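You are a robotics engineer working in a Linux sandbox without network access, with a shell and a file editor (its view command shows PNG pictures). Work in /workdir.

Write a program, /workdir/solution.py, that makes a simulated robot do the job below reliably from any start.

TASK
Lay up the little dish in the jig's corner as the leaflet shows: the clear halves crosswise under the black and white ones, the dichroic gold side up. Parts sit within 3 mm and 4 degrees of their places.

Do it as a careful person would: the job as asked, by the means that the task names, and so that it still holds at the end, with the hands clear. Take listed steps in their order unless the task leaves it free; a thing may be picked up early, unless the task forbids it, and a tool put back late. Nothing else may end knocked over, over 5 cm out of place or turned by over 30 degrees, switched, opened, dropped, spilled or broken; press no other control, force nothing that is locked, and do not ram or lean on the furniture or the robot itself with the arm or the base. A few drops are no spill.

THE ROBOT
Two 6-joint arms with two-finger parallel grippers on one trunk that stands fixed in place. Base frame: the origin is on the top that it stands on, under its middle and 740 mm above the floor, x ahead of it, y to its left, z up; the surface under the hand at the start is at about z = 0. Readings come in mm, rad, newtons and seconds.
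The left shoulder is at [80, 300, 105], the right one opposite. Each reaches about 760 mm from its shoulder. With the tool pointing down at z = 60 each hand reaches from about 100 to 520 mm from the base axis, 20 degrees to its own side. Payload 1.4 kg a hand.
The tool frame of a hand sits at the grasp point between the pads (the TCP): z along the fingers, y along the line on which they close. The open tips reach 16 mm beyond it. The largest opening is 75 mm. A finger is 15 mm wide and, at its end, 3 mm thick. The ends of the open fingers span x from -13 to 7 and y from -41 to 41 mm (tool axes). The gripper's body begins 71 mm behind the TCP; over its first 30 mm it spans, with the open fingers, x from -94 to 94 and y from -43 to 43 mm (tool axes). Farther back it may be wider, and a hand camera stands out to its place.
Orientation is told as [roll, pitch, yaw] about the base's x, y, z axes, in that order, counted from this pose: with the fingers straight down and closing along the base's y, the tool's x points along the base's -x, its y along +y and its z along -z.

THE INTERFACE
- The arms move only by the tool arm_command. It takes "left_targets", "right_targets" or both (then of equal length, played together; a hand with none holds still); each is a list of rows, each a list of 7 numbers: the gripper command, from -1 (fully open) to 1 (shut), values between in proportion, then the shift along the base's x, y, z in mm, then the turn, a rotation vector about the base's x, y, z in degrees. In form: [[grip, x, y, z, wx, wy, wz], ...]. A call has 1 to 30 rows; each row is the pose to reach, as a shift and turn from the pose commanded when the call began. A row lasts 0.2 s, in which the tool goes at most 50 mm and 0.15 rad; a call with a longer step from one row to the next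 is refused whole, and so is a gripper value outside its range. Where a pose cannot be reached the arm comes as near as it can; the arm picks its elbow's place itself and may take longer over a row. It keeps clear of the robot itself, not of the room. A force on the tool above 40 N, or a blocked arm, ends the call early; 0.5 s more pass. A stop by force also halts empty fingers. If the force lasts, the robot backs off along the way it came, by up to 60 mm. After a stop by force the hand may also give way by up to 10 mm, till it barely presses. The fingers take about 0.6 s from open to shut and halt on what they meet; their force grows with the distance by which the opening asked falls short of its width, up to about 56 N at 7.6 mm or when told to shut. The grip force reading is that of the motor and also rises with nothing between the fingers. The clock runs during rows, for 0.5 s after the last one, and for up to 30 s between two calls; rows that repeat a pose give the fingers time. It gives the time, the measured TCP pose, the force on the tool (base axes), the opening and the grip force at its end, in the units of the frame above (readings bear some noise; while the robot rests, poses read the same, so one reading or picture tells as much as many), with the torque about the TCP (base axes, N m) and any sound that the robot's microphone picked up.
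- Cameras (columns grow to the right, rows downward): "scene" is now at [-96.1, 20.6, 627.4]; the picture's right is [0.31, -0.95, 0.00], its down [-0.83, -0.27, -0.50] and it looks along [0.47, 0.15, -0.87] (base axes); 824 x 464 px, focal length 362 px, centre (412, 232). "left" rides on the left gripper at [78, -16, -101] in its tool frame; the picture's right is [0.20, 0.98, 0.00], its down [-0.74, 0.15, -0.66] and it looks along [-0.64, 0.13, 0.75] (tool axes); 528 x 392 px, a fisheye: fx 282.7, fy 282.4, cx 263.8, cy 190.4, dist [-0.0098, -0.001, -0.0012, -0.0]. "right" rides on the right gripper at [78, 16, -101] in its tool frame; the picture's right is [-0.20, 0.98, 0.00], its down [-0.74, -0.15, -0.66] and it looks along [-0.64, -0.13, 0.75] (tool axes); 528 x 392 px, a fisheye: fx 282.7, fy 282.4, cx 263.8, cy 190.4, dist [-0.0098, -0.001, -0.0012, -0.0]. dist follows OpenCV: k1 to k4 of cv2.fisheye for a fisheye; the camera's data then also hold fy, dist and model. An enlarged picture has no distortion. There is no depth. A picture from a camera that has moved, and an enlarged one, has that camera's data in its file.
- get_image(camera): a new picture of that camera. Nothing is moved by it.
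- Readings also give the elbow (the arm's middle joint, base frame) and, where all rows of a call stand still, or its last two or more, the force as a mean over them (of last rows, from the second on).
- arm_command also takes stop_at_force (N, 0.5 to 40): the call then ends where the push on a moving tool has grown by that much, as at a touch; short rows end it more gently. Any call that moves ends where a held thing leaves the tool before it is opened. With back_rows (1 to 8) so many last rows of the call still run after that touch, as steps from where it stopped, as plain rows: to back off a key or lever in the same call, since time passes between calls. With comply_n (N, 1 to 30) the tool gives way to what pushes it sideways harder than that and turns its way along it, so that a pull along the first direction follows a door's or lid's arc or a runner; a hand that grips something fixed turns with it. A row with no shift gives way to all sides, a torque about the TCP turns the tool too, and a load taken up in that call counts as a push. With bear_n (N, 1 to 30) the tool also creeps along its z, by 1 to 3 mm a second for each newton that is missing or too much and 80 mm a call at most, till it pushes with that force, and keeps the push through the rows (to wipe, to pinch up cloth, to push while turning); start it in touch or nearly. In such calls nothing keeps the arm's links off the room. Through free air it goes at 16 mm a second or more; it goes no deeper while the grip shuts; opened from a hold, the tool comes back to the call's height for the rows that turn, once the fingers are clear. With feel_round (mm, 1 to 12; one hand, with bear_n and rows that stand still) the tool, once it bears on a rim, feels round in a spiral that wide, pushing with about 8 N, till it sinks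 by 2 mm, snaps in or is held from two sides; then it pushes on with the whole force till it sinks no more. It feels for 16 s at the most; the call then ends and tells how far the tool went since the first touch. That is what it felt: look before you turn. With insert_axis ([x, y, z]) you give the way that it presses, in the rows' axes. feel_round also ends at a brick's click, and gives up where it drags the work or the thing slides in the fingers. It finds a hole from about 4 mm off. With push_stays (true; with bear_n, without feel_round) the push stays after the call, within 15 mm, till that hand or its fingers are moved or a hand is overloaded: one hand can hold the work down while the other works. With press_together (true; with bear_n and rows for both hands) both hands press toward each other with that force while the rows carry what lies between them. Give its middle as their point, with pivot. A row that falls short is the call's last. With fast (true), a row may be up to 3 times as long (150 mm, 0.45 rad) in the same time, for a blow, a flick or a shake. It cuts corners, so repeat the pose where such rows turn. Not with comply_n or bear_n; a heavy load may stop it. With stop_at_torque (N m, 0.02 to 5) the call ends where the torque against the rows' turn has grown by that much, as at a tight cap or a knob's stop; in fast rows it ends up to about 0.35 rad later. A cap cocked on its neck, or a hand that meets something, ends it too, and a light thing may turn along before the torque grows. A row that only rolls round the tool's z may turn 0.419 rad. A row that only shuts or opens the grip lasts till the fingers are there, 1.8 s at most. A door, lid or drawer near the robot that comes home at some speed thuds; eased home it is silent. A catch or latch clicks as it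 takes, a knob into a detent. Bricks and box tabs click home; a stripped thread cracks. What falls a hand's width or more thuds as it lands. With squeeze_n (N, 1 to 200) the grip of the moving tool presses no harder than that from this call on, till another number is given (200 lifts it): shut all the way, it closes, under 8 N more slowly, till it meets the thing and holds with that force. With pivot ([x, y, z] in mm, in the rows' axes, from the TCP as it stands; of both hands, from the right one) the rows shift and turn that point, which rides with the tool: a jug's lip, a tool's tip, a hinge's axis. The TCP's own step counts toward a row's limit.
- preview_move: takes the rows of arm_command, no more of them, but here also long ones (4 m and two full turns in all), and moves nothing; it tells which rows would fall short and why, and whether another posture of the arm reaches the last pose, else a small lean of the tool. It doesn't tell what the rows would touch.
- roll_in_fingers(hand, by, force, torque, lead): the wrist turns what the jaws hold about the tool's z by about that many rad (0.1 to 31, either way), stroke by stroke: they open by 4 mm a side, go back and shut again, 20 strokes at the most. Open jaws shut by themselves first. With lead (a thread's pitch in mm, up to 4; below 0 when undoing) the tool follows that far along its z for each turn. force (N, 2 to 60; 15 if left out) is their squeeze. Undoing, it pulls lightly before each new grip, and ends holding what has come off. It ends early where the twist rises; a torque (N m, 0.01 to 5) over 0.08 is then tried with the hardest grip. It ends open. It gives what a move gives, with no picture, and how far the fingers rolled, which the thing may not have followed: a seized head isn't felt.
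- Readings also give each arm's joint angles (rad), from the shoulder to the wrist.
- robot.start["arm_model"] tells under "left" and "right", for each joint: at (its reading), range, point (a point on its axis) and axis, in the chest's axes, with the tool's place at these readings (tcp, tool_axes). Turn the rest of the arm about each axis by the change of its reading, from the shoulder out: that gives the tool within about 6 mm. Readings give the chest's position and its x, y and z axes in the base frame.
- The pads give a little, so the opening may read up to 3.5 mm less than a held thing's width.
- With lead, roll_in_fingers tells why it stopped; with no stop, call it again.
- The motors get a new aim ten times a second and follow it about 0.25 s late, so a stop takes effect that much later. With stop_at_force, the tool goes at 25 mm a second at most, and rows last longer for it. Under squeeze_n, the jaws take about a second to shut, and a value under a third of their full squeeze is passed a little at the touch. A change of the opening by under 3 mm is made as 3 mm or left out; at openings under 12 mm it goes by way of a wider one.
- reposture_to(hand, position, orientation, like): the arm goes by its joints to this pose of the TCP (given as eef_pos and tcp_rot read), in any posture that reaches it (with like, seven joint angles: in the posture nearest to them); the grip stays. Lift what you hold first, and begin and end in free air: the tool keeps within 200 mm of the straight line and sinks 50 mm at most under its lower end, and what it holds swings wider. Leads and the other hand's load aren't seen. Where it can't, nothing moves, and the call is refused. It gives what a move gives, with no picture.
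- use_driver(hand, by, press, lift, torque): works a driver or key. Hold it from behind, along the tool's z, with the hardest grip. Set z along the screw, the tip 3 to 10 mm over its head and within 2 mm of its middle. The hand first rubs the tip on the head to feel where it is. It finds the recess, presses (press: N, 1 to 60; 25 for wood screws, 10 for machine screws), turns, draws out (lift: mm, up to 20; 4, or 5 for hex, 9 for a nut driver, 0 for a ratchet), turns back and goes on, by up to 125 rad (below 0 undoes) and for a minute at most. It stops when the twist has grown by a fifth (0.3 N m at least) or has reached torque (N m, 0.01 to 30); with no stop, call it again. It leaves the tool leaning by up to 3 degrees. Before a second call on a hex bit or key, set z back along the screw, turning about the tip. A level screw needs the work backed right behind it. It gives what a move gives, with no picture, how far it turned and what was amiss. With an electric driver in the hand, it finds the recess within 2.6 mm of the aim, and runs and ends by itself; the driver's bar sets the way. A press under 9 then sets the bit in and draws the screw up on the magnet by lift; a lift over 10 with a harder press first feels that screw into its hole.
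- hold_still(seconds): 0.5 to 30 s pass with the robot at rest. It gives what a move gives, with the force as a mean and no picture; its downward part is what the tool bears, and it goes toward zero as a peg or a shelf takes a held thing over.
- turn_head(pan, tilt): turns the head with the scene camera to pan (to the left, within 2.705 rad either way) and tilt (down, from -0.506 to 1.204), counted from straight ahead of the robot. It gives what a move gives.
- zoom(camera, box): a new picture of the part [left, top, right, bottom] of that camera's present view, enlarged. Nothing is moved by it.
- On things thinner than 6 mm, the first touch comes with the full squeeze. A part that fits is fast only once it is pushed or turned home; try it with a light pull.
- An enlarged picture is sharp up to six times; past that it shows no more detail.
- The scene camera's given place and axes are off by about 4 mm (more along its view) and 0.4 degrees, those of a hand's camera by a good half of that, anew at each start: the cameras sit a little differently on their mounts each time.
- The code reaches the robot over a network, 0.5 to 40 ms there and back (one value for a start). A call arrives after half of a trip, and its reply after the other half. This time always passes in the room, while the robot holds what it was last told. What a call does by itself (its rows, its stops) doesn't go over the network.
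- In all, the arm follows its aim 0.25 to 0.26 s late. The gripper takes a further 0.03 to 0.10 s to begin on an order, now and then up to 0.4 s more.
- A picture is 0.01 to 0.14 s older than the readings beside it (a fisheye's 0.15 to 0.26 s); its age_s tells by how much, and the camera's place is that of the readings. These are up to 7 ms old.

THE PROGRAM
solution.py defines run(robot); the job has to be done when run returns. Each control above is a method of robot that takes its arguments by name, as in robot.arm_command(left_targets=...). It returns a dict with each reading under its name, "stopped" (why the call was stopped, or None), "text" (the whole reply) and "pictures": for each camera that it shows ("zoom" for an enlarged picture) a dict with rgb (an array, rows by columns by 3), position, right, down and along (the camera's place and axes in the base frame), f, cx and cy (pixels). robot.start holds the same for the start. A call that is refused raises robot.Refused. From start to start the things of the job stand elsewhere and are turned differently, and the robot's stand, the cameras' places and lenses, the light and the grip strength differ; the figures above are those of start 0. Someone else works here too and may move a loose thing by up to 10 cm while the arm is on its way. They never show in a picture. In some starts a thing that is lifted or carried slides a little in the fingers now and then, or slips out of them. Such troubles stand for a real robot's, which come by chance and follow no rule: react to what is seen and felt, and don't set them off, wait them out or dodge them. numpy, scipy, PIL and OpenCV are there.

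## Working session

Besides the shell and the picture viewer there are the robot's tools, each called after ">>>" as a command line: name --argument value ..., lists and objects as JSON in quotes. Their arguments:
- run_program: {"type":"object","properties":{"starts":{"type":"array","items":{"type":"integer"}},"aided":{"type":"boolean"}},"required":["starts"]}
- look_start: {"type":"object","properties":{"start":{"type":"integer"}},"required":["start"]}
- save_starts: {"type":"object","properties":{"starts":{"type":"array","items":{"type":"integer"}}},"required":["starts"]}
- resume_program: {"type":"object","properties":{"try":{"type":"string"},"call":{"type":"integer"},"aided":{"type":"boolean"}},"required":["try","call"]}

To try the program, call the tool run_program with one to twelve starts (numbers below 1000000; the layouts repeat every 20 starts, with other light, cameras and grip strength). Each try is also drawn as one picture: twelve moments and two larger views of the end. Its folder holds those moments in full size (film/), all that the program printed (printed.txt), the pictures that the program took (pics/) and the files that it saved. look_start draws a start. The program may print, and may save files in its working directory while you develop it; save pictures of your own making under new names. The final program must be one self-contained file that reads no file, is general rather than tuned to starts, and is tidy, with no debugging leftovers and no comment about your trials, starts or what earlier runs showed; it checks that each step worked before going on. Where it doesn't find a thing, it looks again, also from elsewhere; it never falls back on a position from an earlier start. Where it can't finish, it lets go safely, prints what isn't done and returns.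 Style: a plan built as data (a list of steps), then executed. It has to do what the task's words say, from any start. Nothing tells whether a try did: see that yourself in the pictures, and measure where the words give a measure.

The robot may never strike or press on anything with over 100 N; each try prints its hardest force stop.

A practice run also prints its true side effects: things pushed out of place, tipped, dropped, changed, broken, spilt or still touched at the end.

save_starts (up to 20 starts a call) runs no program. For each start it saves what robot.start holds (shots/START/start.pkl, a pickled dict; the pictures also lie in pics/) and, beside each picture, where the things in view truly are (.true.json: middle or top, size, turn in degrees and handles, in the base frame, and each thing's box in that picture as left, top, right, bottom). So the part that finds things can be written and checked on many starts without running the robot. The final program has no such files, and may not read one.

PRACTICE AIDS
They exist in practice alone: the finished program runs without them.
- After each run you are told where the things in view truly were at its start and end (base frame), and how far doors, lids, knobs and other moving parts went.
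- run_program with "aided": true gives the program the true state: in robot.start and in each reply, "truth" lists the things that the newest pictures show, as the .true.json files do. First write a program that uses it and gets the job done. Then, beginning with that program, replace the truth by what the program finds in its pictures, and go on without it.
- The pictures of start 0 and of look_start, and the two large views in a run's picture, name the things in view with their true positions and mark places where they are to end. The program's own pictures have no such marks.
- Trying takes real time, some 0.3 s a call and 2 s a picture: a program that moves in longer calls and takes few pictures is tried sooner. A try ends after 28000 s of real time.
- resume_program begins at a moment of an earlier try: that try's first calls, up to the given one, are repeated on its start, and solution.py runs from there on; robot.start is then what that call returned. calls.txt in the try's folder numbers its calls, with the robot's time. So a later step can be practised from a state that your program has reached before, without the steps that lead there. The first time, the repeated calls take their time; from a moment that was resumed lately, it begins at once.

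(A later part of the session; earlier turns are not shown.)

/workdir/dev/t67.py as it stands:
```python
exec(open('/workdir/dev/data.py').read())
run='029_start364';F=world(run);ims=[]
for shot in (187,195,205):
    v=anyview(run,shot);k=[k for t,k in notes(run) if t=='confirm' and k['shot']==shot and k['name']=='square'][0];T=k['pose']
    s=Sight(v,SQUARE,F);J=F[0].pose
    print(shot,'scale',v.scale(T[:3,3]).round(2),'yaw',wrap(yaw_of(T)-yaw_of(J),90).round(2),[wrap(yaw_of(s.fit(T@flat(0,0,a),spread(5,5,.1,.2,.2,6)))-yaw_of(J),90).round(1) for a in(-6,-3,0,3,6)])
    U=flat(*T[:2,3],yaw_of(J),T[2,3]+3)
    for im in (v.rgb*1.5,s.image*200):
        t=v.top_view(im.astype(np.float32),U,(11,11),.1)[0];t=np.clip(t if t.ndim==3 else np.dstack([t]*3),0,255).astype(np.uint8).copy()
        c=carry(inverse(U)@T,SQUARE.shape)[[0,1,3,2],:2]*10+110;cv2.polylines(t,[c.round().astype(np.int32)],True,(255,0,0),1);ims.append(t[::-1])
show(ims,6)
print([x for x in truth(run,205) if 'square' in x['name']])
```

```bash
cd /workdir && cat src/00_head.py src/10_geometry.py src/55_bench.py
```

```text
"""Lays up the little glass dish in the jig's corner.

The head camera finds the jig and the two rests. The arms' readings are only rough, so near the work each
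hand matches the jig's or a rest's edges in its own camera and steers its fingertips by that.
"""
from contextlib import suppress
from copy import copy
from dataclasses import dataclass, replace
from itertools import combinations, islice, product

import cv2
import numpy as np
from scipy.spatial.transform import Rotation


# ---------------------------------------------------------------- geometry (mm; 4 x 4 poses)

def pose(rotation=np.eye(3), position=(0, 0, 0)):
    T = np.eye(4)
    T[:3, :3], T[:3, 3] = rotation, position
    return T


def turn(vector):
    """Rotation matrix of a rotation vector (rad)."""
    return cv2.Rodrigues(np.asarray(vector, float))[0]


def turn_vector(rotation):
    return Rotation.from_matrix(rotation).as_rotvec()


def flat(x, y, yaw=0.0, z=0.0):
    """A level pose; yaw in degrees."""
    return pose(turn([0, 0, np.radians(yaw)]), (x, y, z))


def yaw_of(T):
    return np.degrees(np.arctan2(T[1, 0], T[0, 0]))


def wrap(angle, period=360.0):
    return (angle + period / 2) % period - period / 2


def inverse(T):
    return pose(T[:3, :3].T, -T[:3, :3].T @ T[:3, 3])


def carry(T, points):
    return np.asarray(points, float) @ T[:3, :3].T + T[:3, 3]


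def nudge(v):
    """The pose of a small shift (v[:3], mm) and turn (v[3:], degrees)."""
    return pose(turn(np.radians(v[3:])), v[:3])


def gap(goal, T):
    """Shift (mm) and turn (degrees) from T to goal, in the axes that both are given in."""
    return np.r_[goal[:3, 3] - T[:3, 3], np.degrees(turn_vector(goal[:3, :3] @ T[:3, :3].T))]


def moved(T, step):
    """T shifted and turned about its own origin; the reverse of gap."""
    return pose(turn(np.radians(step[3:])) @ T[:3, :3], T[:3, 3] + step[:3])


def raised(T, height):
    return pose(T[:3, :3], T[:3, 3] + [0, 0, height])


def norm(v):
    return np.linalg.norm(v, axis=-1)


def box_corners(xs, ys, zs):
    return np.array([(x, y, z) for x in xs for y in ys for z in zs], float)


def spread(*deviations):
    return np.diag(np.square(np.hstack(deviations), dtype=float))


def robust_fit(residuals, prior, scale, start=None, rounds=5):
    """Gauss-Newton with Cauchy weights; prior is the unknowns' covariance about zero.

    Returns the unknowns, the residuals and the unknowns' covariance."""
    x, pull = np.zeros(len(prior)) if start is None else start, np.linalg.inv(prior)
    for _ in range(rounds):
        r = residuals(x)
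        J = np.column_stack([(residuals(x + 0.01 * e) - r) / 0.01 for e in np.eye(len(x))])
        w = 0.1 / (scale ** 2 + r ** 2)
        covariance = np.linalg.inv(J.T @ (J * w[:, None]) + pull)
        x = x - covariance @ (J.T @ (w * r) + pull @ x)
    return x, residuals(x), covariance


# ---------------------------------------------------------------- pictures

def blueness(rgb):
    return (rgb[..., 2] - (rgb[..., 0] + rgb[..., 1]) / 2) / (rgb.sum(-1) + 30)


def ramp(value, low, high):
    return np.clip((value - low) / (high - low), 0, 1)


def blur(image, sigma):
    return cv2.GaussianBlur(image, (0, 0), sigma)


class View:
    """A picture with its lens, its camera's pose and a mask of what isn't hidden."""

    def __init__(self, picture):
        self.rgb = picture["rgb"].astype(np.float32)
        self.focal = np.array([picture["f"], picture.get("fy", picture["f"])])
        self.centre = np.array([picture["cx"], picture["cy"]])
        self.fisheye = picture["dist"] if picture.get("model") == "fisheye" else None
        u, _, vt = np.linalg.svd(np.column_stack([picture[k] for k in ("right", "down", "along")]))
        self.pose = pose(u @ vt, picture["position"])
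        self.free = np.ones(self.rgb.shape[:2], bool)
        if self.fisheye is not None:
            v, u = np.indices(self.free.shape)
            self.free[np.hypot(u - self.centre[0], v - self.centre[1]) > 0.98 * self.focal[0]] = False

    def _stretch(self, angle):
        return 1 + sum(k * angle ** (2 * i + 2) for i, k in enumerate(self.fisheye))

    def pixels(self, points, camera=None):
        p = carry(inverse(self.pose if camera is None else camera), points)
        if self.fisheye is None:
            xy = p[..., :2] / np.maximum(p[..., 2:], 1e-3)
        else:
            r = np.hypot(p[..., 0], p[..., 1]) + 1e-9
            angle = np.minimum(np.arctan2(r, p[..., 2]), 1.5)
            xy = p[..., :2] * (angle * self._stretch(angle) / r)[..., None]
        return xy * self.focal + self.centre

    def rays(self, pixels, camera=None):
        xy = (np.asarray(pixels, float) - self.centre) / self.focal
        r = norm(xy) + 1e-9
        angle = np.arctan(r) if self.fisheye is None else r
        if self.fisheye is not None:
            for _ in range(3):
                angle = r / self._stretch(np.minimum(angle, 1.5))
        d = np.concatenate([xy * (np.sin(angle) / r)[..., None], np.cos(angle)[..., None]], -1)
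        return d @ (self.pose if camera is None else camera)[:3, :3].T

    def covered(self, bodies, margin, camera=None):
        """The mask of convex bodies, each given by its corners, with a margin in pixels."""
        mask = np.zeros(self.free.shape, np.uint8)
        for corners in bodies:
            i, j = np.triu_indices(len(corners), 1)
            points = np.vstack([corners[i] + t * (corners[j] - corners[i]) for t in (0, 0.25, 0.5, 0.75, 1)])
            hull = cv2.convexHull(np.clip(self.pixels(points, camera), -5000, 5000).round().astype(np.int32))
            cv2.fillConvexPoly(mask, hull, 1)
            cv2.polylines(mask, [hull], True, 1, 2 * margin + 1)
        return mask > 0

    def without(self, mask):
        view = copy(self)
        view.free = self.free & ~mask
        return view

    def shows(self, pixels, border=3):
        h, w = self.free.shape
        inside = (pixels >= border).all(-1) & (pixels < [w - 1 - border, h - 1 - border]).all(-1)
        u, v = np.clip(pixels[..., 0], 0, w - 1), np.clip(pixels[..., 1], 0, h - 1)
        return inside & self.free[v.round().astype(int), u.round().astype(int)]

    def scale(self, point):
        """Pixels to the millimetre at a point."""
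        return self.focal[0] / norm(point - self.pose[:3, 3])

    def on_level(self, rays, z):
        """Where rays from the camera reach the height z."""
        return self.pose[:3, 3] + rays * (z - self.pose[2, 3]) / np.minimum(rays[..., 2:], -1e-3)

    def top_view(self, image, frame, half, grain):
        """The x-y plane of frame, to half (x, y) about its origin: the image and its mask, [row y, column x]."""
        x, y = np.meshgrid(*(np.arange(-int(h / grain), int(h / grain) + 1) * grain for h in half))
        px, per_cell = self.pixels(carry(frame, np.stack([x, y, 0 * x], -1))), grain * self.scale(frame[:3, 3])
        return sample(blur(image, 0.4 * per_cell) if per_cell > 1.3 else image, px), self.shows(px, 1)


def sample(image, pixels):
    q = np.clip(pixels, -10, 10000).astype(np.float32)
    return cv2.remap(image, q[..., 0], q[..., 1], cv2.INTER_LINEAR, borderMode=cv2.BORDER_REPLICATE)


def profiles(image, pixels, normals, offsets, span=1.5):
    """The image's values along each normal, averaged over span pixels to either side."""
    lines, across = pixels[:, None] + offsets[:, None] * normals[:, None], normals[:, None, ::-1] * [1, -1]
    return np.mean([sample(image, lines + side * across) for side in np.linspace(-span, span, int(span / 0.75) + 1)], 0)


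def strongest(strength, offsets, reach):
    """Each row's peak, nearer ones preferred: its offset, its index and its height (zero if it is no peak)."""
    k = np.clip((strength * np.exp(-0.5 * (offsets / reach) ** 2)).argmax(1), 1, len(offsets) - 2)
    a, b, c = (strength[np.arange(len(k)), k + d] for d in (-1, 0, 1))
    between = np.clip(0.5 * (a - c) / np.minimum(a - 2 * b + c, -1e-6), -1, 1)
    return offsets[k] + between * (offsets[1] - offsets[0]), k, b * (b >= a) * (b >= c)


def find_edges(image, pixels, normals, reach, least, lines=False):
    """Near each pixel, the steepest rise along its normal (or the darkest line), and whether it is over least."""
    offsets = np.arange(-reach - 1.5, reach + 1.51, 0.5)
    v = profiles(image, pixels, normals, offsets)
    offset, k, height = strongest((v[:, 6:] + v[:, :-6]) / 2 - v[:, 3:-3] if lines else v[:, 5:-1] - v[:, 1:-5], offsets[3:-3], reach)
    ok = height > least
    if lines:
        ok &= np.abs(v[np.arange(len(k)), k + 6] - v[np.arange(len(k)), k]) < 1.5 * height
    return pixels + offset[:, None] * normals, ok


def edge_normals(view, edge, camera=None):
    """Pixels of an edge's points (rows of place and direction), with unit normals to their right."""
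    px = view.pixels(edge[:, :3], camera)
    t = view.pixels(edge[:, :3] + 0.5 * edge[:, 3:], camera) - px
    return px, (t / (norm(t)[:, None] + 1e-9))[:, ::-1] * [-1, 1]


def outline(view, corners, camera=None, spacing=2.5):
    """Points on the outline of a convex body's picture, with their outward normals in the picture."""
    px = view.pixels(corners, camera)
    ring = cv2.convexHull(px.astype(np.float32), returnPoints=False).ravel()
    edge = []
    for a, b in zip(corners[ring], corners[np.roll(ring, -1)]):
        n = max(1, int(norm(b - a) / spacing))
        edge += [(*(a + (b - a) * (k + 0.5) / n), *((b - a) / norm(b - a))) for k in range(n)]
    edge = np.array(edge)
    at, normals = edge_normals(view, edge, camera)
    return edge[:, :3], normals * np.sign(((at - px.mean(0)) * normals).sum(1))[:, None]


# ---------------------------------------------------------------- what is known of the table

PLAIN, GLIMPSE, FAINT = 0.68, 0.42, 0.2  # shares of a piece's outline that have to show
CHART_GRAIN = 4.0


class Bench:
    """The arms, the fixtures and the pieces, kept up to date by looking."""

    def __init__(self, robot, pieces):
        self.robot, self.pieces = robot, pieces
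        self.arms = [Arm(robot, side) for side in ("left", "right")]
        self.fixtures, self.overview, self.blank, self.head_error = [], None, None, np.zeros(6)
        self.chart = None  # a top view of how far the bare table reaches round each spot
        self.belied = []  # pieces as they were thought to lie when a hand came for them and didn't see them

    @property
    def jig(self):
        return self.fixtures[0]

    def nearest(self, point):
        return sorted(self.fixtures, key=lambda fixture: fixture.distance(point))

    def others(self, piece):
        return [other for other in self.pieces if other is not piece and other.pose is not None]

    @property
    def fixed(self):
        return [block for fixture in self.fixtures for block in fixture.blocks()]

    def blocks(self, piece=None, bearing=False):
        """Everything but the piece itself; with bearing, also without what lies on it."""
        others = [other for other in self.others(piece) if not (bearing and piece.pose is not None and other.lies_on(piece))]
        return self.fixed + [other.block for other in others]

    def park(self, bearing=PARK_BEARINGS[0]):
        for arm in self.arms:
            arm.park(bearing)

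    def look(self, arm):
        """A hand camera's view, with the arm's pose corrected by it."""
        load = arm.load and arm.load.piece
        cover = [other.body(1) for other in self.others(load) if norm(other.pose[:3, 3] - arm.pose[:3, 3]) < 300]
        return arm.look(self.nearest(arm.pose[:3, 3])[:2], cover)

    def head_view(self, centre, half):
        """A close view from the head of half to each side of centre, the arms parked where they hide least of it."""
        area = centre + box_corners((-half, half), (-half, half), (0,))
        wanted = self.overview.covered([area], 0)
        for arm in self.arms:
            hidden = [(self.overview.covered(arm.bodies(arm.parking(b)), 0) & wanted).sum() for b in PARK_BEARINGS]
            note("hidden", side=arm.side, share=100 * np.array(hidden) / max(1, wanted.sum()))  #DEV
            arm.park(PARK_BEARINGS[np.maximum(hidden, 0.15 * wanted.sum()).argmin()])
        view = zoom_on(self.robot, self.overview, area, self.head_error)
        return view.without(view.covered([body for arm in self.arms for body in arm.bodies(arm.pose)], int(10 * view.scale(centre))))

    def hand_view(self, centre, half):
        """A view from the hand on that side, high enough to show about half to each side of centre."""
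        arm = min(self.arms, key=lambda a: norm(a.linkage.base - centre))
        out = centre - arm.linkage.base
        bearing = flat(*arm.linkage.base[:2], np.degrees(np.arctan2(out[1], out[0])))
        self.arms[arm is self.arms[0]].park()
        arm.set_grip(75)
        arm.travel(bearing @ pointing_down(np.clip(norm(out[:2]), 200, 420), 0, half, 0))
        return self.look(arm)

    def jig_view(self):
        """A close view of the jig from the head, its camera's pose corrected by the jig's edges."""
        view = self.head_view(self.jig.centre, 100)
        step, _, count, _ = self.jig.match(view, lambda v: inverse(self.jig.pose) @ moved(view.pose, v), spread([4] * 3, [0.4] * 3),
                                           (8, 4, 3, 3), 1.6, [piece.body(1) for piece in self.others(None)])
        if count < 60:
            raise Trouble("the jig isn't where it was")
        centre, corrected = self.jig.centre, moved(view.pose, step)
        if self.blank is None or norm(view.pixels(centre, corrected) - view.pixels(centre)) > view.scale(centre):
            view.pose, self.head_error = corrected, self.head_error + step
        note("jig_view", step=step, count=count, pose=view.pose)  #DEV
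        return view

    def survey(self):
        """Finds the jig and the rests, or finds them again; moves the arms and the head where some are hidden."""
        (pan, tilt), found, now, home = self.robot.start["head pan, tilt"], [], 0, None
        for swing, bearing in product((0, 0.4, -0.4, -0.8), PARK_BEARINGS):
            self.park(bearing)
            if swing != now:
                self.robot.turn_head(pan=pan + swing, tilt=tilt)
            now, view = swing, View(self.robot.get_image(camera="scene")["pictures"]["scene"])
            view.pose = moved(view.pose, self.head_error)
            found += find_fixtures(self.robot, view, self.head_error, found)
            if home is None and any(fixture.name == "jig" for fixture in found):
                home, self.overview = swing, view
            if len(found) == 3:
                break
        if home is None:
            raise Trouble("the jig can't be seen")
        if home != now:
            self.robot.turn_head(pan=pan + home, tilt=tilt)
        for fixture in sorted(found, key=lambda f: f.name):
            self._adopt(fixture)
        rgb, seen = self.overview.top_view(self.overview.rgb, TABLE_MIDDLE, TABLE_HALF, CHART_GRAIN)
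        bare = cv2.morphologyEx(((blueness(rgb) > 0.07) & seen).astype(np.uint8), cv2.MORPH_CLOSE, np.ones((7, 7)))  # small pieces aside
        self.chart = CHART_GRAIN * cv2.distanceTransform(np.pad(bare, 1), cv2.DIST_L2, 5)[1:-1, 1:-1]

    def _adopt(self, new):
        """Adds a fixture, or moves the known one, with what lies on it, to where it now is."""
        known = [f for f in self.fixtures if f.name == new.name and norm(f.centre - new.centre) < 130]
        if not known:
            self.fixtures.append(new)
            return
        old = min(known, key=lambda f: norm(f.centre - new.centre))
        turned = wrap(yaw_of(new.pose) - yaw_of(old.pose), 180)
        if norm(old.centre - new.centre) > 3 or abs(turned) > 1.5:
            change = flat(*new.pose[:2, 3], yaw_of(old.pose) + turned) @ inverse(old.pose)
            for piece in self.others(None):
                if old.distance(piece.pose[:3, 3]) < 0:
                    piece.pose = change @ piece.pose
            old.pose = change @ old.pose

    def take_stock(self):
        """Finds the fixtures, the pieces where they are laid out, and so the ribs under them."""
        self.survey()
        self.jig_view()  # it corrects the head camera's pose, so the rests are measured again
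        del self.fixtures[1:]
        self.survey()
        self.blank = self.jig_view()
        self.sweep({piece: [piece.kind] for piece in self.pieces}, self._rest_views(self.head_view) + self._rest_views(self.hand_view))
        for piece in self.pieces:
            if piece.pose is None:
                self.locate(piece)
        for rest in self.fixtures[1:]:
            rest.ribs = [(inverse(rest.pose) @ where, size) for piece in self.others(None)
                         if rest.distance(piece.pose[:3, 3]) < 0 for where, size in piece.kind.ribs_under(piece.pose)]

    def in_jig(self, piece):
        return piece.pose is not None and self.jig.distance(piece.pose[:3, 3]) < 0

    def sight(self, piece, view, blank=None):
        return Sight(view, piece.kind, self.fixtures, self.others(piece), blank)

    def confirm(self, piece, sight, doubt=0.08):
        """Whether the piece shows where it is thought to be; its pose is then measured anew."""
        T = sight.fit_resting(self.blocks(piece, True), piece.pose)
        if tilt_of(T) > tilt_of(piece.pose) + 5:  # what bears it may not be quite where it is thought to be
            T = min(sight.fit(piece.pose, spread(5, 5, 0.1, 0.2, 0.2, 6)), T, key=lambda T: np.dot(sight.votes(T), (-1, 2)))
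        pro, contra = sight.votes(T)
        if piece.kind == CLEAR:  # so little of it may show that the fit goes astray
            kept = sight.votes(piece.pose)
            if kept[0] - 2 * kept[1] + 0.05 > pro - 2 * contra or kept[1] < min(0.03, kept[0] - 0.05):
                T, (pro, contra) = piece.pose, kept
        note("confirm", name=piece.kind.name, pro=pro, contra=contra, d=gap(T, piece.pose), pose=T)  #DEV
        shows = pro > 0.05 and contra < (0.2 if piece.kind == CLEAR else doubt) * pro
        piece.pose = T if shows else piece.pose
        return shows

    def candidates(self, piece, sight, near, radius, turns=90):
        """The piece's poses within radius of near, the likeliest first, each with the shares of its outline for and against it."""
        taken = [other.pose for other in self.others(piece) if other.kind.name == piece.kind.name or (piece.kind == CLEAR and other.kind.is_half)]
        for T in sight.find(self.blocks(piece, True), near, radius, turns):
            if not any(piece.kind.shares_sides(T, other) for other in taken):
                note("search", name=piece.kind.name, over=sight.kind.overturn, radius=radius, pro=sight.votes(T)[0], contra=sight.votes(T)[1], at=T[:3, 3], yaw=yaw_of(T), tilt=tilt_of(T), pose=T)  #DEV
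                taken.append(T)
                yield T, *sight.votes(T)

    def search(self, piece, sight, near, radius, turns=90, doubt=0.3):
        """Whether the piece shows within radius of near, with so much doubt at most; its pose is then set."""
        T, pro, contra = next(self.candidates(piece, sight, near, radius, turns), (near, 0.0, 1.0))
        shows = pro > GLIMPSE and contra < (min(0.55, 2 * doubt) if piece.kind == CLEAR else doubt) * pro
        if piece.kind == CLEAR:  # other pieces hide much of it; in the corner the fences do too
            cornered = sight.blank and abs(T[2, 3] - PAPER_TOP) < 1
            shows = shows or pro > max(0.07 if cornered else FAINT, 5 * contra)
        if shows:
            piece.kind, piece.pose = sight.kind, T
        return shows

    def _rest_views(self, viewer):
        ends = [carry(rest.pose, (x, 0, RIB_TOP)) for rest in self.fixtures[1:] for x in (-62, 62)]
        return [(viewer, end, 90) for end in sorted(ends, key=lambda p: -abs(p[1]))]

    def sweep(self, wanted, views):
        """Looks for pieces (each with the ways it may lie) in one view (viewer, centre, half its width) after the other,
        till all are plain to see. For those that never are, the best glimpse will do."""
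        glimpses = {piece: [] for piece in sorted(wanted, key=lambda piece: piece.kind == CLEAR)}
        for viewer, centre, half in views:
            with suppress(Trouble):
                view = glimpses and viewer(centre, half)
                for piece, seen in list(glimpses.items()):
                    for kind in wanted[piece]:
                        sight = Sight(view, kind, self.fixtures, self.others(piece))
                        for T, pro, contra in islice(self.candidates(piece, sight, pose(position=centre), half - 5), 3):
                            belied = sum(kind == wrong.kind and norm(gap(T, wrong.pose)[:2]) < 15 for wrong in self.belied)
                            if pro > FAINT:
                                seen.append((pro - 2 * contra - 0.35 * belied - 0.1 * bool(kind.overturn), view, kind, T))
                    seen[:] = sorted(seen, key=lambda glimpse: -glimpse[0])[:10]
                    if seen and seen[0][0] > PLAIN:
                        piece.kind, piece.pose = glimpses.pop(piece)[0][2:]
        for piece, seen in glimpses.items():
            if not any(self.search(piece, Sight(view, kind, self.fixtures, self.others(piece)), T, 10, 12) for _, view, kind, T in seen):
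                piece.pose = None

    def locate(self, piece):
        """Looks for a piece where it was last, then all over the table, with the head and with a hand."""
        last = (self.jig.centre if piece.pose is None else piece.pose[:3, 3]) * [1, 1, 0] + [0, 0, 14]
        spots = sorted(box_corners((190, 360, 500), range(-595, 596, 170), (14,)), key=lambda p: norm(p - last))
        tiles = [(self.head_view, spot, 130) for spot in spots]
        self.sweep({piece: POSTURES[piece.kind.name]}, [(self.head_view, last, 90), *tiles[:4], (self.hand_view, last, 110),
                                                        *tiles[4:], *self._rest_views(self.hand_view)])

    def inspect(self):
        """Looks at the jig and measures the pieces in it, the upper ones first."""
        view = self.jig_view()
        for piece in sorted(self.others(None), key=lambda p: -p.pose[2, 3]):
            if self.in_jig(piece):
                sight = self.sight(piece, view, self.blank)
                if piece.kind == CLEAR and any(other.lies_on(piece) for other in self.others(piece)):
                    if sight.votes(piece.pose)[1] < 0.2:  # too little of it shows to measure it
                        continue
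                if not (self.confirm(piece, sight) or self.search(piece, sight, piece.pose, 110)):
                    self.locate(piece)

    def bare_round(self, points, piece):
        """How far the bare table reaches round each point; the piece itself doesn't count."""
        cells = (points[..., :2] - TABLE_MIDDLE[:2, 3] + TABLE_HALF) / CHART_GRAIN
        reach = [norm(points[..., :2] - other.pose[:2, 3]) - np.hypot(*other.kind.size[:2]) / 2 for other in self.others(piece)]
        return np.min([sample(self.chart, cells.reshape(len(points), -1, 2)).reshape(points.shape[:-1]), *reach], 0)

    def spots_on_rests(self, piece):
        """Places on the rests' mats with room for a piece."""
        spots = np.vstack([carry(rest.pose, footprint(220, 70, 10)) for rest in self.fixtures[1:]]) + [0, 0, MAT_TOP]
        area = spots[:, None] + footprint(*[np.hypot(*piece.kind.size[:2]) + 12] * 2)
        return spots[np.abs(height_map(self.blocks(), area) - MAT_TOP).max(1) < 0.1]

    def spots_on_table(self, piece, spacing=12):
        """Places on the bare table near a fixture with room for a piece and the fingers."""
        spots, radius = footprint(400, 1000, spacing) + (300, 0, 0), np.hypot(*piece.kind.size[:2]) / 2
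        near = np.min([fixture.distance(spots) for fixture in self.fixtures], 0) < radius + 70
        return spots[near & (self.bare_round(spots, piece) > radius + 20)]
```

```bash
cd /workdir && cat src/60_work.py
```

```text
# ---------------------------------------------------------------- handling the pieces

SQUEEZE = 15.0
FINGER_END = FINGER[0][2]  # a finger's thickness at its end
LEANS = (0, 8, -8, 16, -16)  # leaning the hand about its closing line adds reach
WIDE_GAP, NARROW_GAP, RELEASE_GAP = 8.0, 3.5, 3.0  # from each open finger to the piece
PUSH_OPENING, PUSH_GAP, OVERTRAVEL, SHOVE = 14.0, 4.5, 2.5, 20.0
MARGIN = 2.5  # round the fingers, where there is a choice
CLEARANCES = (82, 72, 60)  # from the hand to the upper arm, by rising risk that the robot stops short of itself
SCOOP_LEAN, TOPPLE_LEAN = -35, 45  # the hand leans no further than these over the table
TOPPLE_WAY = [(-30, 0, 0), (-60, 0, 0), (-85, 0, 4), (-100, 0, 25)]  # a row each


@dataclass(frozen=True)
class Footing:
    """What is under the fingertips. They go to height over it, give or take window; after a miss they try a step
    further, and higher than shallowest over a piece's underside their grip is unsafe."""
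    height: float
    window: tuple
    step: float
    shallowest: float


AIR, FIRM = Footing(-1.6, (-1.0, 1.0), 1.5, 0.5), Footing(0.5, (-1.2, 1.2), 0.3, 2.1)
GLASS = Footing(1.3, (-0.5, 0.5), 0.3, 2.1)  # fingers that rub on loose glass drag it along


def hand_over(frame, lean):
    """The fingertips closing along a frame's y, leaning, with their lowest corner in its x-y plane."""
    lean = np.radians(lean)
    return frame @ pose(turn([0, -lean, 0]) @ TOOL_DOWN, (0, 0, 5 * abs(np.sin(lean))))


def lowest(hand, opening):
    """The height of the fingertips' lowest corner."""
    corners = np.vstack([finger(opening, side, FINGER[:1]) for side in (-1, 1)]) + [0, 0, PAD_OVERHANG]
    return carry(hand, corners)[:, 2].min()


@dataclass
class Grasp:
    """A way to carry a piece: the hand's pose in the piece's frame, and that frame at both ends."""
    arm: Arm
    hand: np.ndarray
    width: float
    gap: float
    footing: Footing
    source: np.ndarray
    target: np.ndarray

    @property
    def is_short(self):
        """Whether the piece only has to be set right where it lies."""
        step = gap(self.target, self.source)
        return norm(step[:2]) < 9 and abs(step[2]) < 1 and norm(step[3:]) < 20


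@dataclass
class Load:
    """A piece in the fingers; held is its pose in the frame of the fingertips."""
    piece: Piece
    held: np.ndarray
    width: float


class Worker:
    def __init__(self, bench):
        self.bench = bench
        self.snags = []  # poses of a hand in which something went wrong

    # ---- choosing how

    def floor(self, piece, hand, opening, room):
        """For fingers that close from room further out: how far things reach above them, the footing that those
        give, and whether anything higher is within the margin."""
        reach = opening / 2 + np.linspace(1.5, room + FINGER_END, 6)
        points = carry(hand, [(x, y, z) for x, z in FINGER_EDGE for y in (*-reach, *reach)])
        fixed, blocks = self.bench.fixed, self.bench.blocks(piece)
        firm, floor, near = ((height_map(things, points, grow) - points[:, 2]).max()
                             for things, grow in ((fixed, 0), (blocks, 0), (blocks, MARGIN)))
        return floor, AIR if floor < -2 else GLASS if floor > firm else FIRM, near > max(floor, -3.5) + 1.5

    def snags_at(self, hand):
        return sum(norm(gap(hand, snag)[:3]) < 5 and norm(gap(hand, snag)[3:]) < 22 for snag in self.snags)

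    def ease(self, arm, hand, risk):
        """How well an arm reaches a pose and sees its landmark from there; None where it doesn't reach."""
        if norm((hand[:3, 3] - arm.linkage.base)[:2]) > 540:
            return None
        room, clearance = np.min([arm.linkage.room(raised(hand, height)) for height in (0, 45)], 0)
        if room < 0.02 or clearance < CLEARANCES[risk]:
            return None
        fixture = self.bench.nearest(hand[:3, 3])[0]
        rays = carry(inverse(hand @ arm.mount) @ fixture.pose, fixture.edges[:, :3])
        return (rays[:, 2] > 0.72 * norm(rays)).mean() + 3 * min(room, 0.2)

    def best(self, arm, options, risk=1):
        """Of (hand pose, anything) pairs the one that an arm does most easily, after its ease."""
        rated = [(self.ease(arm, hand, risk), hand, extra) for hand, extra in options]
        return max((r for r in rated if r[0] is not None), key=lambda r: r[0], default=None)

    def plan_carry(self, piece, source, target):
        """The plainest grasp with room for the fingers at both ends, or None."""
        kind = piece.kind
        turns = [flat(0, 0, angle) for angle in range(0, 360, kind.period)]
        for (shift, angle, width), gap_, lean, risk in sorted(product(kind.grips, (WIDE_GAP, NARROW_GAP), LEANS, range(3)), key=lambda o: (
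                abs(o[0][0]) / kind.size[0] * 15 + o[0][1] / 45 + (WIDE_GAP - o[1]) / 2 + abs(o[2]) / 10 + 6 * o[3])):
            grip, starts, ends = flat(shift, 0, angle), [], []
            for T in turns:
                hand = hand_over(source @ T @ grip, lean)
                floor, footing, tight = self.floor(piece, hand, width, gap_)
                if floor < 1 and (footing, gap_) != (GLASS, WIDE_GAP) and tight + self.snags_at(hand) <= risk:
                    deeper = kind.is_round and footing == AIR  # fingers that meet a dome ride up on it
                    starts.append((raised(hand, max(floor, 0) + footing.height - deeper), (source @ T, footing)))
                hand = hand_over(target @ T @ grip, lean)
                floor, _, tight = self.floor(piece, hand, width, RELEASE_GAP)
                if floor < 1.3 and tight + self.snags_at(hand) <= risk:
                    ends.append((hand, target @ T))
            rated = [(arm, self.best(arm, starts, risk), self.best(arm, ends, risk)) for arm in self.bench.arms]
            rated = [r for r in rated if r[1] and r[2]]
            if rated:
                arm, (_, hand, (start, footing)), (_, _, end) = max(rated, key=lambda r: r[1][0] + r[2][0])
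                if norm(gap(end, start)[:3]) < 9:  # it only has to be set right: by the least turn
                    end = min((T for _, T in ends), key=lambda T: norm(gap(T, start)))
                note("grasp", name=kind.name, side=arm.side, shift=shift, angle=angle, gap=gap_, lean=lean, risk=risk, foot=footing.height, at=start[:3, 3], to=end[:3, 3])  #DEV
                return Grasp(arm, inverse(start) @ hand, width, gap_, footing, start, end)
        return None

    def plan_aside(self, piece, target=None):
        """A grasp that takes a piece to a free place, from where an arm can take it on to target."""
        for free_spots in (self.bench.spots_on_rests, self.bench.spots_on_table):
            spots = free_spots(piece)
            reach = np.array([norm(spots - arm.linkage.base) for arm in self.bench.arms])
            far = norm(spots - piece.pose[:3, 3]) if target is None else reach.max(0)
            spots = spots[[k for k in np.argsort(far) if 200 < reach[:, k].min() and far[k] < 450]]
            for spot, yaw in product(spots[:30:3], (0, 90)):
                between = flat(*spot[:2], yaw, spot[2])
                grasp = self.plan_carry(piece, piece.pose, between)
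                if grasp and (target is None or self.plan_carry(piece, between, target)):
                    return grasp
        return None

    def plan_scoop(self, piece, source, arm):
        """The best grip in which the hand leans far back, over bare table, as best gives it."""
        options = []
        for start in (source @ flat(0, 0, angle) for angle in range(0, 360, piece.kind.period)):
            hand = hand_over(start, SCOOP_LEAN)
            if self.bench.bare_round(carry(start, box_corners((65, 100), (0,), (0,))), piece).min() > 50 and not self.snags_at(hand):
                floor, footing, _ = self.floor(piece, hand, piece.kind.size[1], WIDE_GAP)
                if floor < 1:
                    options.append((raised(hand, max(floor, 0) + footing.height), (start, footing)))
        return self.best(arm, options, 0)

    def plan_stretch(self, piece, arm):
        """A frame on the table behind which it is widely bare, and along which an arm can draw its hand back; or None."""
        frames = [flat(*spot[:2], yaw) for spot in footprint(340, 1200, 25) + (320, 0, 0) for yaw in range(0, 360, 20)
                  if 200 < norm(spot - arm.linkage.base) < 540]
        room = self.bench.bare_round(np.array([carry(T, box_corners(range(-200, 1, 25), (0,), (0,))) for T in frames]), piece).min(1)
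        rated = [(self.bench.jig.distance(T[:3, 3]) / 20 - min(bare, 70), T) for T, bare in zip(frames, room) if bare > 40]
        for _, T in sorted(rated, key=lambda r: r[0]):
            if all(self.ease(arm, hand_over(T @ pose(position=way), TOPPLE_LEAN), 0) for way in ((0, 0, 0), TOPPLE_WAY[-1])):
                return T
        return None

    def plan_overturn(self, piece):
        """A grasp that stands a piece on its end, or else one that takes it to where that can be done; or None."""
        stretches = {arm: self.plan_stretch(piece, arm) for arm in self.bench.arms}
        arms = [arm for arm in stretches if stretches[arm] is not None]
        for arm in arms:
            scoop = self.plan_scoop(piece, piece.pose, arm)
            if scoop:
                _, hand, (start, footing) = scoop
                target = hand_over(stretches[arm], TOPPLE_LEAN) @ inverse(hand) @ start
                note("grasp", name=piece.kind.name, side=arm.side, topple=stretches[arm][:2, 3], yaw=yaw_of(stretches[arm]), at=start[:3, 3], start=yaw_of(start))  #DEV
                return Grasp(arm, inverse(start) @ hand, piece.kind.size[1], WIDE_GAP, footing, start, target)
        places = [flat(*spot[:2], yaw) for spot in self.bench.spots_on_table(piece, 30) for yaw in range(0, piece.kind.period, 45)]
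        rated = [(scoop[0], T) for T in places for arm in arms for scoop in [self.plan_scoop(piece, T, arm)] if scoop]
        rated.sort(key=lambda r: norm(gap(r[1], piece.pose)[:2]) / 400 - r[0])
        return next(filter(None, (self.plan_carry(piece, piece.pose, T) for _, T in rated[:40:4])), None)

    # ---- moving by sight

    def steer(self, arm, goal, within, window, seen=None):
        """Brings the fingertips to goal(), to within so many mm sideways and into a window (low, high) in height.

        seen(view) may change the goal after each look."""
        def there(slack):
            off = gap(arm.pose, raised(goal(), floor)) / slack
            return norm(off[:2]) < within and window[0] < off[2] < window[1] and norm(off[3:]) < 1.2

        arm.strain, floor = min(arm.strain, 0.0), 0.0
        for slack in 1 + np.arange(8) / 10:
            for _ in range(4):
                arm.go(raised(goal(), floor), tries=1, stride=8)
                if there(slack) or arm.strain > TOUCH:
                    break
            view = self.bench.look(arm)
            if seen:
                seen(view)
            note("steer", k=slack, off=gap(arm.pose, raised(goal(), floor)), strain=arm.strain)  #DEV
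            if arm.strain > TOUCH:  # the hand has met something
                floor = arm.pose[2, 3] - goal()[2, 3]
                arm.go(raised(arm.pose, arm.strain - LIGHT_TOUCH), tries=1)
                if floor > 3 + 2 * np.sqrt(arm.doubt[2, 2]):
                    raise Trouble("something is under the fingers")
            if there(slack):
                return
        raise Trouble("the hand doesn't come to its place")

    def approach(self, arm, hand, height):
        self.bench.arms[arm is self.bench.arms[0]].park()
        arm.travel(raised(hand, height))
        return self.bench.look(arm)

    # ---- picking up and laying down

    def pick(self, piece, grasp):
        arm, bench, footing = grasp.arm, self.bench, grasp.footing
        piece.pose = grasp.source
        radius = 12 if bench.nearest(piece.pose[:3, 3])[0].distance(piece.pose[:3, 3]) < 0 else 35
        opening = min(75, grasp.width + 2 * grasp.gap)
        faint = piece.kind == CLEAR and bench.in_jig(piece)  # among the jig's lines only the head makes it out

        def goal():
            return piece.pose @ grasp.hand

        def measure(view):
            sight = bench.sight(piece, view)
            if not (faint or bench.confirm(piece, sight) or bench.search(piece, sight, piece.pose, radius, 12, 0.55)):
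                bench.belied.append(copy(piece))
                raise Trouble(f"the {piece.kind.name} isn't where it was")
            if norm(gap(piece.pose, grasp.source)) > radius:
                raise Trouble(f"the {piece.kind.name} has moved")

        def check(view):
            pro, contra = bench.sight(piece, view).votes(piece.pose)
            if contra > max(pro, 0.3):
                measure(view)

        def refine(view):
            if faint or not bench.confirm(piece, bench.sight(piece, view), 0.25):
                check(view)

        arm.set_grip(75)
        measure(self.approach(arm, goal(), 50))
        arm.set_grip(opening)
        self.snags.append(goal())
        deeper = 0.0
        for _ in range(3):
            self.steer(arm, lambda: raised(goal(), 14), 2.5, (-3, 3), refine)
            self.steer(arm, lambda: raised(goal(), -deeper), 1.2, footing.window, check)
            if footing == FIRM:
                arm.touch_down()
            arm.set_grip(grasp.width - 6, squeeze_n=SQUEEZE)  # no further: fingers that miss could tip the piece up
            arm.set_grip(0 if arm.holds(grasp.width) else grasp.width - 6)
            off = (inverse(goal()) @ arm.pose)[:3, 3]
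            hand = grasp.hand @ pose(position=(off[0], 0, footing.height if footing == FIRM else off[2]))
            note("gripped", name=piece.kind.name, opening=arm.opening, off=off, tips=lowest(hand, grasp.width))  #DEV
            if arm.holds(grasp.width) and (grasp.is_short or lowest(hand, grasp.width) < footing.shallowest):
                arm.load = Load(piece, inverse(hand), grasp.width)
                self.snags.pop()
                return
            deeper += footing.step * (-1 if arm.opening > grasp.width + 1.5 else 1)
            arm.set_grip(max(13, opening))
            arm.go(raised(arm.pose, 14), tries=1, stride=5)
        raise Trouble(f"the fingers missed the {piece.kind.name}")

    def measure_load(self, arm, view):
        """Sees how the piece sits in the fingers: it can slide along them and swing about their closing line."""
        load = arm.load
        sight, axes = self.bench.sight(load.piece, view), np.kron(np.eye(2), load.held[:3, :3].T)
        swing, twist = (4, 0.5) if load.piece.kind.is_half else (0.01, 0.01) if load.piece.kind.is_round else (1, 1)
        T = sight.fit(arm.pose @ load.held, axes @ spread(4, 0.7, 0.5, 0.3, swing, twist) @ axes.T)
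        pro, contra = sight.votes(T)
        note("load", name=load.piece.kind.name, pro=pro, contra=contra, d=gap(inverse(arm.pose) @ T, load.held))  #DEV
        if pro > 0.06 and contra < 0.4 * pro:
            load.held = inverse(arm.pose) @ T

    def lay(self, grasp):
        arm, load = grasp.arm, grasp.arm.load

        def goal():
            """Neither the piece nor the fingertips quite touch: fingers that rub would drag the glass below."""
            hand = grasp.target @ inverse(load.held)
            return raised(hand, max(1.0, 2 + grasp.target[2, 3] - lowest(hand, load.width)))

        if grasp.is_short:
            arm.go(raised(arm.pose, 2.5), tries=1)
        else:
            self.measure_load(arm, self.approach(arm, goal(), 30))
            self.steer(arm, lambda: raised(goal(), 8), 2.5, (-3, 3), lambda view: self.measure_load(arm, view))
        in_jig = self.bench.jig.distance(grasp.target[:3, 3]) < 0
        self.steer(arm, goal, 0.8 if in_jig and not load.piece.kind.is_half else 1.5, (-0.8, 1.2))
        self.release(arm)

    def release(self, arm):
        load, T = arm.load, arm.pose @ arm.load.held
        load.piece.pose = load.piece.kind.settled(self.bench.blocks(load.piece), *T[:2, 3], yaw_of(T))
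        arm.load = None
        arm.set_grip(max(13, load.width + 2 * RELEASE_GAP))
        note("released", name=load.piece.kind.name, at=(inverse(self.bench.jig.pose) @ T)[:3, 3], tips=arm.pose[2, 3])  #DEV
        arm.go(raised(arm.pose, 14), tries=1, stride=5)

    def topple(self, grasp):
        """Stands the held piece on its end, nearly upright, and lets go on the move: it falls on its other face."""
        arm, piece = grasp.arm, grasp.arm.load.piece
        hand = raised(grasp.target, -carry(grasp.target, piece.kind.shape)[:, 2].min()) @ inverse(arm.load.held)
        arm.rise(75)
        self.approach(arm, hand, 75 - hand[2, 3])
        arm.go(raised(hand, 25))
        self.bench.look(arm)
        arm.go(raised(hand, 4), tries=1, stride=6)
        arm.touch_down()
        note("topple", tips=arm.pose[:3, 3], want=hand[:3, 3], tilt=tilt_of(arm.pose), strain=arm.strain)  #DEV
        if globals().get("PEEK"): arm.picture()  #DEV
        back = flat(0, 0, yaw_of(hand) + 180)
        piece.pose = flat(*(hand[:3, 3] + carry(back, TOPPLE_WAY[1]))[:2])
        arm.open_on_the_way([pose(position=carry(back, way)) @ arm.pose for way in TOPPLE_WAY])
        self.bench.locate(piece)

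    def carry_piece(self, piece, grasp):
        self.pick(piece, grasp)
        try:
            (self.topple if tilt_of(grasp.target) > 45 else self.lay)(grasp)
        except Trouble:
            if grasp.arm.holds(grasp.width):  # a slip says nothing against the way it was tried
                self.snags.append(grasp.target @ grasp.hand)
            raise

    def let_go(self):
        """Sets down what a hand still holds, right where it is, and frees the fingers."""
        for arm in self.bench.arms:
            if arm.load and arm.holds(arm.load.width):
                T, piece = arm.pose @ arm.load.held, arm.load.piece
                resting = piece.kind.settled(self.bench.blocks(piece), *T[:2, 3], yaw_of(T))
                drop = T[2, 3] - carry(resting, slab(piece.kind.size))[:, 2].max()
                if drop > 0 and arm.strain < 2:
                    with suppress(Trouble):
                        arm.go(raised(arm.pose, -drop), tries=1, stride=6)
            if arm.load:
                self.release(arm)

    # ---- pushing

    def plan_push(self, piece, outward):
        """The arm, its pose, the footing and the point for a push on the side of a piece that faces outward, or None."""
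        size, T = piece.kind.size, piece.pose
        depth = min(size[k] / 2 / max(abs(T[:3, k] @ outward), 1e-6) for k in (0, 1))
        side = T[:3, 3] + depth * outward
        side[2] = level_of(T, side)
        frame = flat(*(side + (PUSH_GAP + FINGER_END + PUSH_OPENING / 2) * outward)[:2],
                     np.degrees(np.arctan2(outward[1], outward[0])) + 90, side[2])
        for lean in LEANS:
            options = []
            for T in (flat(0, 0, angle) for angle in (0, 180)):
                floor, footing, _ = self.floor(piece, hand_over(frame @ T, lean), PUSH_OPENING - 3, PUSH_GAP - 1.5)
                height, roll = (1.6, -2.0) if footing == GLASS else (1.0, 0.0)  # the idle finger stays off the glass
                hand = hand_over(frame @ nudge([0, 0, max(floor, -3) + height, roll, 0, 0]) @ T, lean)
                if floor < 1 and not self.snags_at(hand):
                    options.append((hand, footing))
            rated = [(self.best(arm, options), arm) for arm in self.bench.arms]
            rated = [(best[0] + 0.5 * (not arm.parked), arm, *best[1:]) for best, arm in rated if best]
            if rated:
                return (*max(rated, key=lambda r: r[0])[1:], side)
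        return None

    def push(self, piece, outward, way):
        """Slides a piece against outward by up to way. The hand stands still and one opening finger does the
        pushing, which is far steadier than the arm. Returns whether there was room for the fingers."""
        plan = self.plan_push(piece, outward)
        if plan is None:
            return False
        arm, hand, footing, side = plan
        self.snags.append(hand)
        self.approach(arm, hand, 30)
        arm.set_grip(PUSH_OPENING)
        self.steer(arm, lambda: raised(hand, 9), 2.0, (-3, 3))
        self.steer(arm, lambda: hand, 1.5, footing.window if footing == GLASS else (-1.0, 0.8))
        self.snags.pop()
        before = arm.pose[:3, 3]
        ahead = (before - side) @ outward - FINGER_END
        opening = min(75, 2 * (ahead + way + OVERTRAVEL))
        arm.set_grip(opening)
        yielded = max(0, (arm.pose[:3, 3] - before) @ outward)
        note("pushed", name=piece.kind.name, side=arm.side, way=way, tips=lowest(arm.pose, arm.opening), want=opening, got=arm.opening, yielded=yielded)  #DEV
        arm.set_grip(max(PUSH_OPENING, arm.opening - 2 * (yielded + 2)))
        arm.go(raised(arm.pose, 14), tries=1, stride=5)
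        piece.pose = pose(position=-min(way, opening / 2 - ahead) * outward) @ piece.pose
        return True

    def can_take(self, piece, T):
        """Whether there is ample room for the fingers round a piece at T."""
        for (shift, angle, width), side in product(piece.kind.grips, (0, 180)):
            hand = hand_over(T @ flat(shift, 0, angle + side), 0)
            floor, _, tight = self.floor(piece, hand, width, NARROW_GAP)
            if floor < 1 and not (tight or self.snags_at(hand)) and any(self.ease(arm, hand, 1) for arm in self.bench.arms):
                return True
        return False

    def shove(self, piece):
        """Slides a piece that the fingers can't get round toward the nearest place where they can, or else the way that is
        free for longest. Returns whether it could."""
        blocks, options = self.bench.blocks(piece), []
        for outward in (flat(0, 0, yaw_of(piece.pose) + angle)[:3, 0] for angle in range(0, 360, 90)):
            T, way, arrived = piece.pose, 0, False
            while way < 150 and not arrived:
                level, T = T[2, 3], piece.kind.settled(blocks, *(T[:3, 3] - 7 * outward)[:2], yaw_of(piece.pose))
                if T[2, 3] > level + 1:
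                    break
                way, arrived = way + 7, self.can_take(piece, T)
            options.append((way if arrived else 1000 - way, way, outward))
        note("shove", options=[o[0] for o in options])  #DEV
        return any(self.push(piece, outward, min(way, SHOVE)) for _, way, outward in sorted(options, key=lambda o: o[0]) if way)
```

```bash
cd /workdir && cat src/70_job.py; python3 dev/t67.py
```

```text
# ---------------------------------------------------------------- the job

@dataclass(eq=False)
class Step:
    """A piece and its place in the jig's frame: x, y, yaw and the height of its underside."""
    kind: Kind
    place: tuple
    piece: Piece = None
    tries: int = 0
    corrections: int = 0  # the tries that began with the piece about in its place


def make_plan():
    """The leaflet's steps, in its order."""
    base, top, trim = PAPER_TOP, PAPER_TOP + 3, PAPER_TOP + 6
    return [Step(CLEAR, (50, -25, 0, base)), Step(CLEAR, (50, -75, 0, base)),
            Step(BLACK, (25, -50, 90, top)), Step(WHITE, (75, -50, 90, top)),
            Step(BROAD, (25, -14, 0, trim)), Step(SLIM, (25, -88, 0, trim)),
            Step(OBLONG, (25, -41, 0, trim)), Step(SQUARE, (25, -68, 0, trim)),
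            Step(PEBBLE, (75, -25, 0, trim)), Step(PEBBLE, (75, -75, 0, trim))]


OUTWARD = np.array([[1.0, 0, 0], [0, -1.0, 0]])  # away from each of the two fences, in the jig's frame
PLAY = flat(0.4, -0.4)  # the places begin this far from the fences
SIDE_ROOM, END_ROOM = 9.0, 6.0  # a half is laid down this far from its place, for the fingers, then pushed home
MOST_TRIES, MOST_SETBACKS, MOST_ACTIONS = 20, 7, 90  # for a step, in a row, in all


class Job:
    """Carries out a plan: after every action it looks at the jig and takes up the first step that isn't done."""

    def __init__(self, robot, plan):
        self.plan = plan
        for step in plan:
            step.piece = Piece(step.kind)
        self.bench = Bench(robot, [step.piece for step in plan])
        self.worker = Worker(self.bench)
        self.handled = None  # the piece that an action under way concerns

    def error(self, step):
        """The piece's offsets from its place: away from each fence, in height, and in yaw."""
        T = inverse(self.bench.jig.pose @ PLAY) @ step.piece.pose
        shift = T[:3, 3] - flat(*step.place)[:3, 3]
        offsets = OUTWARD @ shift
        if step.kind.is_half:  # the fences let it come no nearer
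            offsets = np.where(offsets > -3.5, np.maximum(offsets, 0), offsets)
        return offsets, shift[2], 0 if step.kind.is_round else wrap(yaw_of(T) - step.place[2], step.kind.period)

    def is_level(self, step):
        piece = step.piece
        return piece.pose is not None and piece.kind == step.kind and abs(self.error(step)[1]) < 1.5 and tilt_of(piece.pose) < 2.5

    def is_done(self, step):
        if not self.is_level(step):
            return False
        offsets, _, yaw = self.error(step)
        near, straight = (2.8, 3.5) if step.corrections > 2 else (2.0, 2.5) if step.kind.is_half else (2.5, 3.0)
        return norm(offsets) < near and abs(yaw) < straight

    def can_slide_home(self, step):
        if not (step.kind.is_half and self.is_level(step)):
            return False
        offsets, _, yaw = self.error(step)
        return offsets.min() >= 0 and offsets.max() < 65 and abs(yaw) < 15

    def share_out(self):
        """Of two like pieces, the earlier step gets the one that is nearer to being in place."""
        for first, second in combinations(self.plan, 2):
            if first.kind == second.kind and not self.is_done(first):
                costs = []
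                for _ in range(2):
                    known = first.piece.pose is not None
                    costs.append((not known, not self.can_slide_home(first), known and norm(self.error(first)[0])))
                    first.piece, second.piece = second.piece, first.piece
                if costs[1] < costs[0] and not (self.is_done(second) and not second.kind.is_half):
                    first.piece, second.piece = second.piece, first.piece

    def slide_home(self, step):
        """Pushes a half into the corner: sideways, by way of its neighbour if that is laid, then lengthwise.

        Returns whether there was room for the push that it needed most."""
        sideways, worst = int(step.place[2] == 0), self.error(step)[0].argmax()
        outer = [s for s in self.plan if s.place[3] == step.place[3] and self.can_slide_home(s)][-1]
        for pushed, axis in ((outer, sideways), (step, 1 - sideways)):
            offsets, _, yaw = self.error(pushed)
            if self.worker.push(pushed.piece, self.bench.jig.pose[:3, :3] @ OUTWARD[axis], offsets[axis]):
                if self.error(pushed)[0][axis] < 1:
                    pushed.piece.pose = pushed.piece.pose @ flat(0, 0, -yaw)
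                if pushed is not step:
                    step.piece.pose = pose(position=-self.error(step)[0][axis] * self.bench.jig.pose[:3, :3] @ OUTWARD[axis]) @ step.piece.pose
            elif axis == worst:
                return False
        return True

    def landing(self, step):
        """Where a piece is laid down."""
        room = ((END_ROOM, SIDE_ROOM) if step.place[2] == 0 else (SIDE_ROOM, END_ROOM)) if step.kind.is_half else (0, 0)
        return self.bench.jig.pose @ PLAY @ pose(position=np.array(room) @ OUTWARD) @ flat(*step.place)

    def obstacle(self, step):
        """A piece that has to go before this step's piece can be carried to its place, or None."""
        later = [s.piece for s in self.plan[self.plan.index(step) + 1:] if s.piece.pose is not None]
        grown = np.add(step.kind.size[:2], (4, 14) if step.kind.is_half else 2)
        spots = carry(self.landing(step), footprint(*grown, 3))
        found = next((piece for piece in later if height_map([piece.block], spots).max() > step.place[3] + 1), step.piece)
        for _ in self.plan:
            found = next((piece for piece in self.bench.others(found) if piece.lies_on(found)), found)
        return None if found is step.piece else found

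    def advance(self, step):
        """Does the next thing that brings a step's piece nearer to its place."""
        worker, piece = self.worker, step.piece
        if piece.pose is None:
            self.bench.locate(piece)
            if piece.pose is None:
                step.tries += MOST_TRIES // 3
                raise Trouble(f"the {step.kind.name} can't be found")
        elif not (self.can_slide_home(step) and self.slide_home(step)):
            obstacle, target = self.obstacle(step), self.landing(step)
            self.handled = piece = obstacle or piece
            if obstacle:
                grasp = worker.plan_aside(piece)
            elif piece.kind.overturn:
                grasp = worker.plan_overturn(piece)
            else:
                grasp = worker.plan_carry(piece, piece.pose, target) or worker.plan_aside(piece, target)
            if grasp:
                worker.carry_piece(piece, grasp)
            elif not worker.shove(piece):
                raise Trouble(f"there is no way to take the {piece.kind.name}")
            self.handled = None

    def recover(self):
        """Frees the hands and looks for the fixtures and the piece last handled; what is in the jig is left to inspect."""
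        self.worker.let_go()
        self.bench.survey()
        if self.handled and not self.bench.in_jig(self.handled):
            self.bench.locate(self.handled)
        self.handled = None

    def undone(self):
        return [step for step in self.plan if not (self.bench.fixtures and self.is_done(step))]

    def execute(self):
        self.bench.take_stock()
        note("stock", pieces=[(p.kind.name, p.pose) for p in self.bench.pieces], fixtures=[f.pose for f in self.bench.fixtures])  #DEV
        setbacks = 0
        for _ in range(MOST_ACTIONS):
            try:
                if setbacks:
                    self.recover()
                self.bench.inspect()
                self.share_out()
                step = next(iter(self.undone()), None)
                note("state", errors=[(s.kind.name[:3], *np.round(self.error(s)[0], 1).tolist(), round(float(self.error(s)[2]), 1)) for s in self.plan if s.piece.pose is not None and norm(self.error(s)[0]) < 40])  #DEV
                if step is None or step.tries >= MOST_TRIES:
                    return
                step.tries += 1
                step.corrections += self.is_level(step) and norm(self.error(step)[0]) < 15
                self.advance(step)
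                setbacks = 0
            except Trouble as trouble:
                note("TROUBLE", why=str(trouble))  #DEV
                setbacks += 1
                if setbacks == MOST_SETBACKS:
                    raise
                print(f"Starting over with this step: {trouble}.")

    def finish(self):
        for action in (self.worker.let_go, *(arm.park for arm in self.bench.arms)):
            with suppress(Trouble):
                action()


def run(robot):
    job = Job(robot, make_plan())
    try:
        job.execute()
    except Trouble as trouble:
        print(f"Stopping: {trouble}.")
    job.finish()
    undone = job.undone()
    print("Not in place: " + ", ".join(step.kind.name for step in undone) + "." if undone else "The dish is laid up.")
187 scale 2.2 yaw 1.35 [np.float64(0.2), np.float64(1.0), np.float64(1.6), np.float64(3.7), np.float64(5.7)]
195 scale 2.2 yaw 1.61 [np.float64(-0.3), np.float64(0.7), np.float64(1.6), np.float64(3.7), np.float64(6.1)]
205 scale 2.2 yaw 1.76 [np.float64(-0.3), np.float64(0.7), np.float64(1.8), np.float64(3.9), np.float64(6.0)]
[{'name': 'little dichroic square', 'centre': [322.0, 127.0, 20.0], 'size': [14.0, 14.0, 3.0], 'yaw': -176.0, 'tilt': 0, 'foot_top_z': [18.0, 21.0]}]
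```

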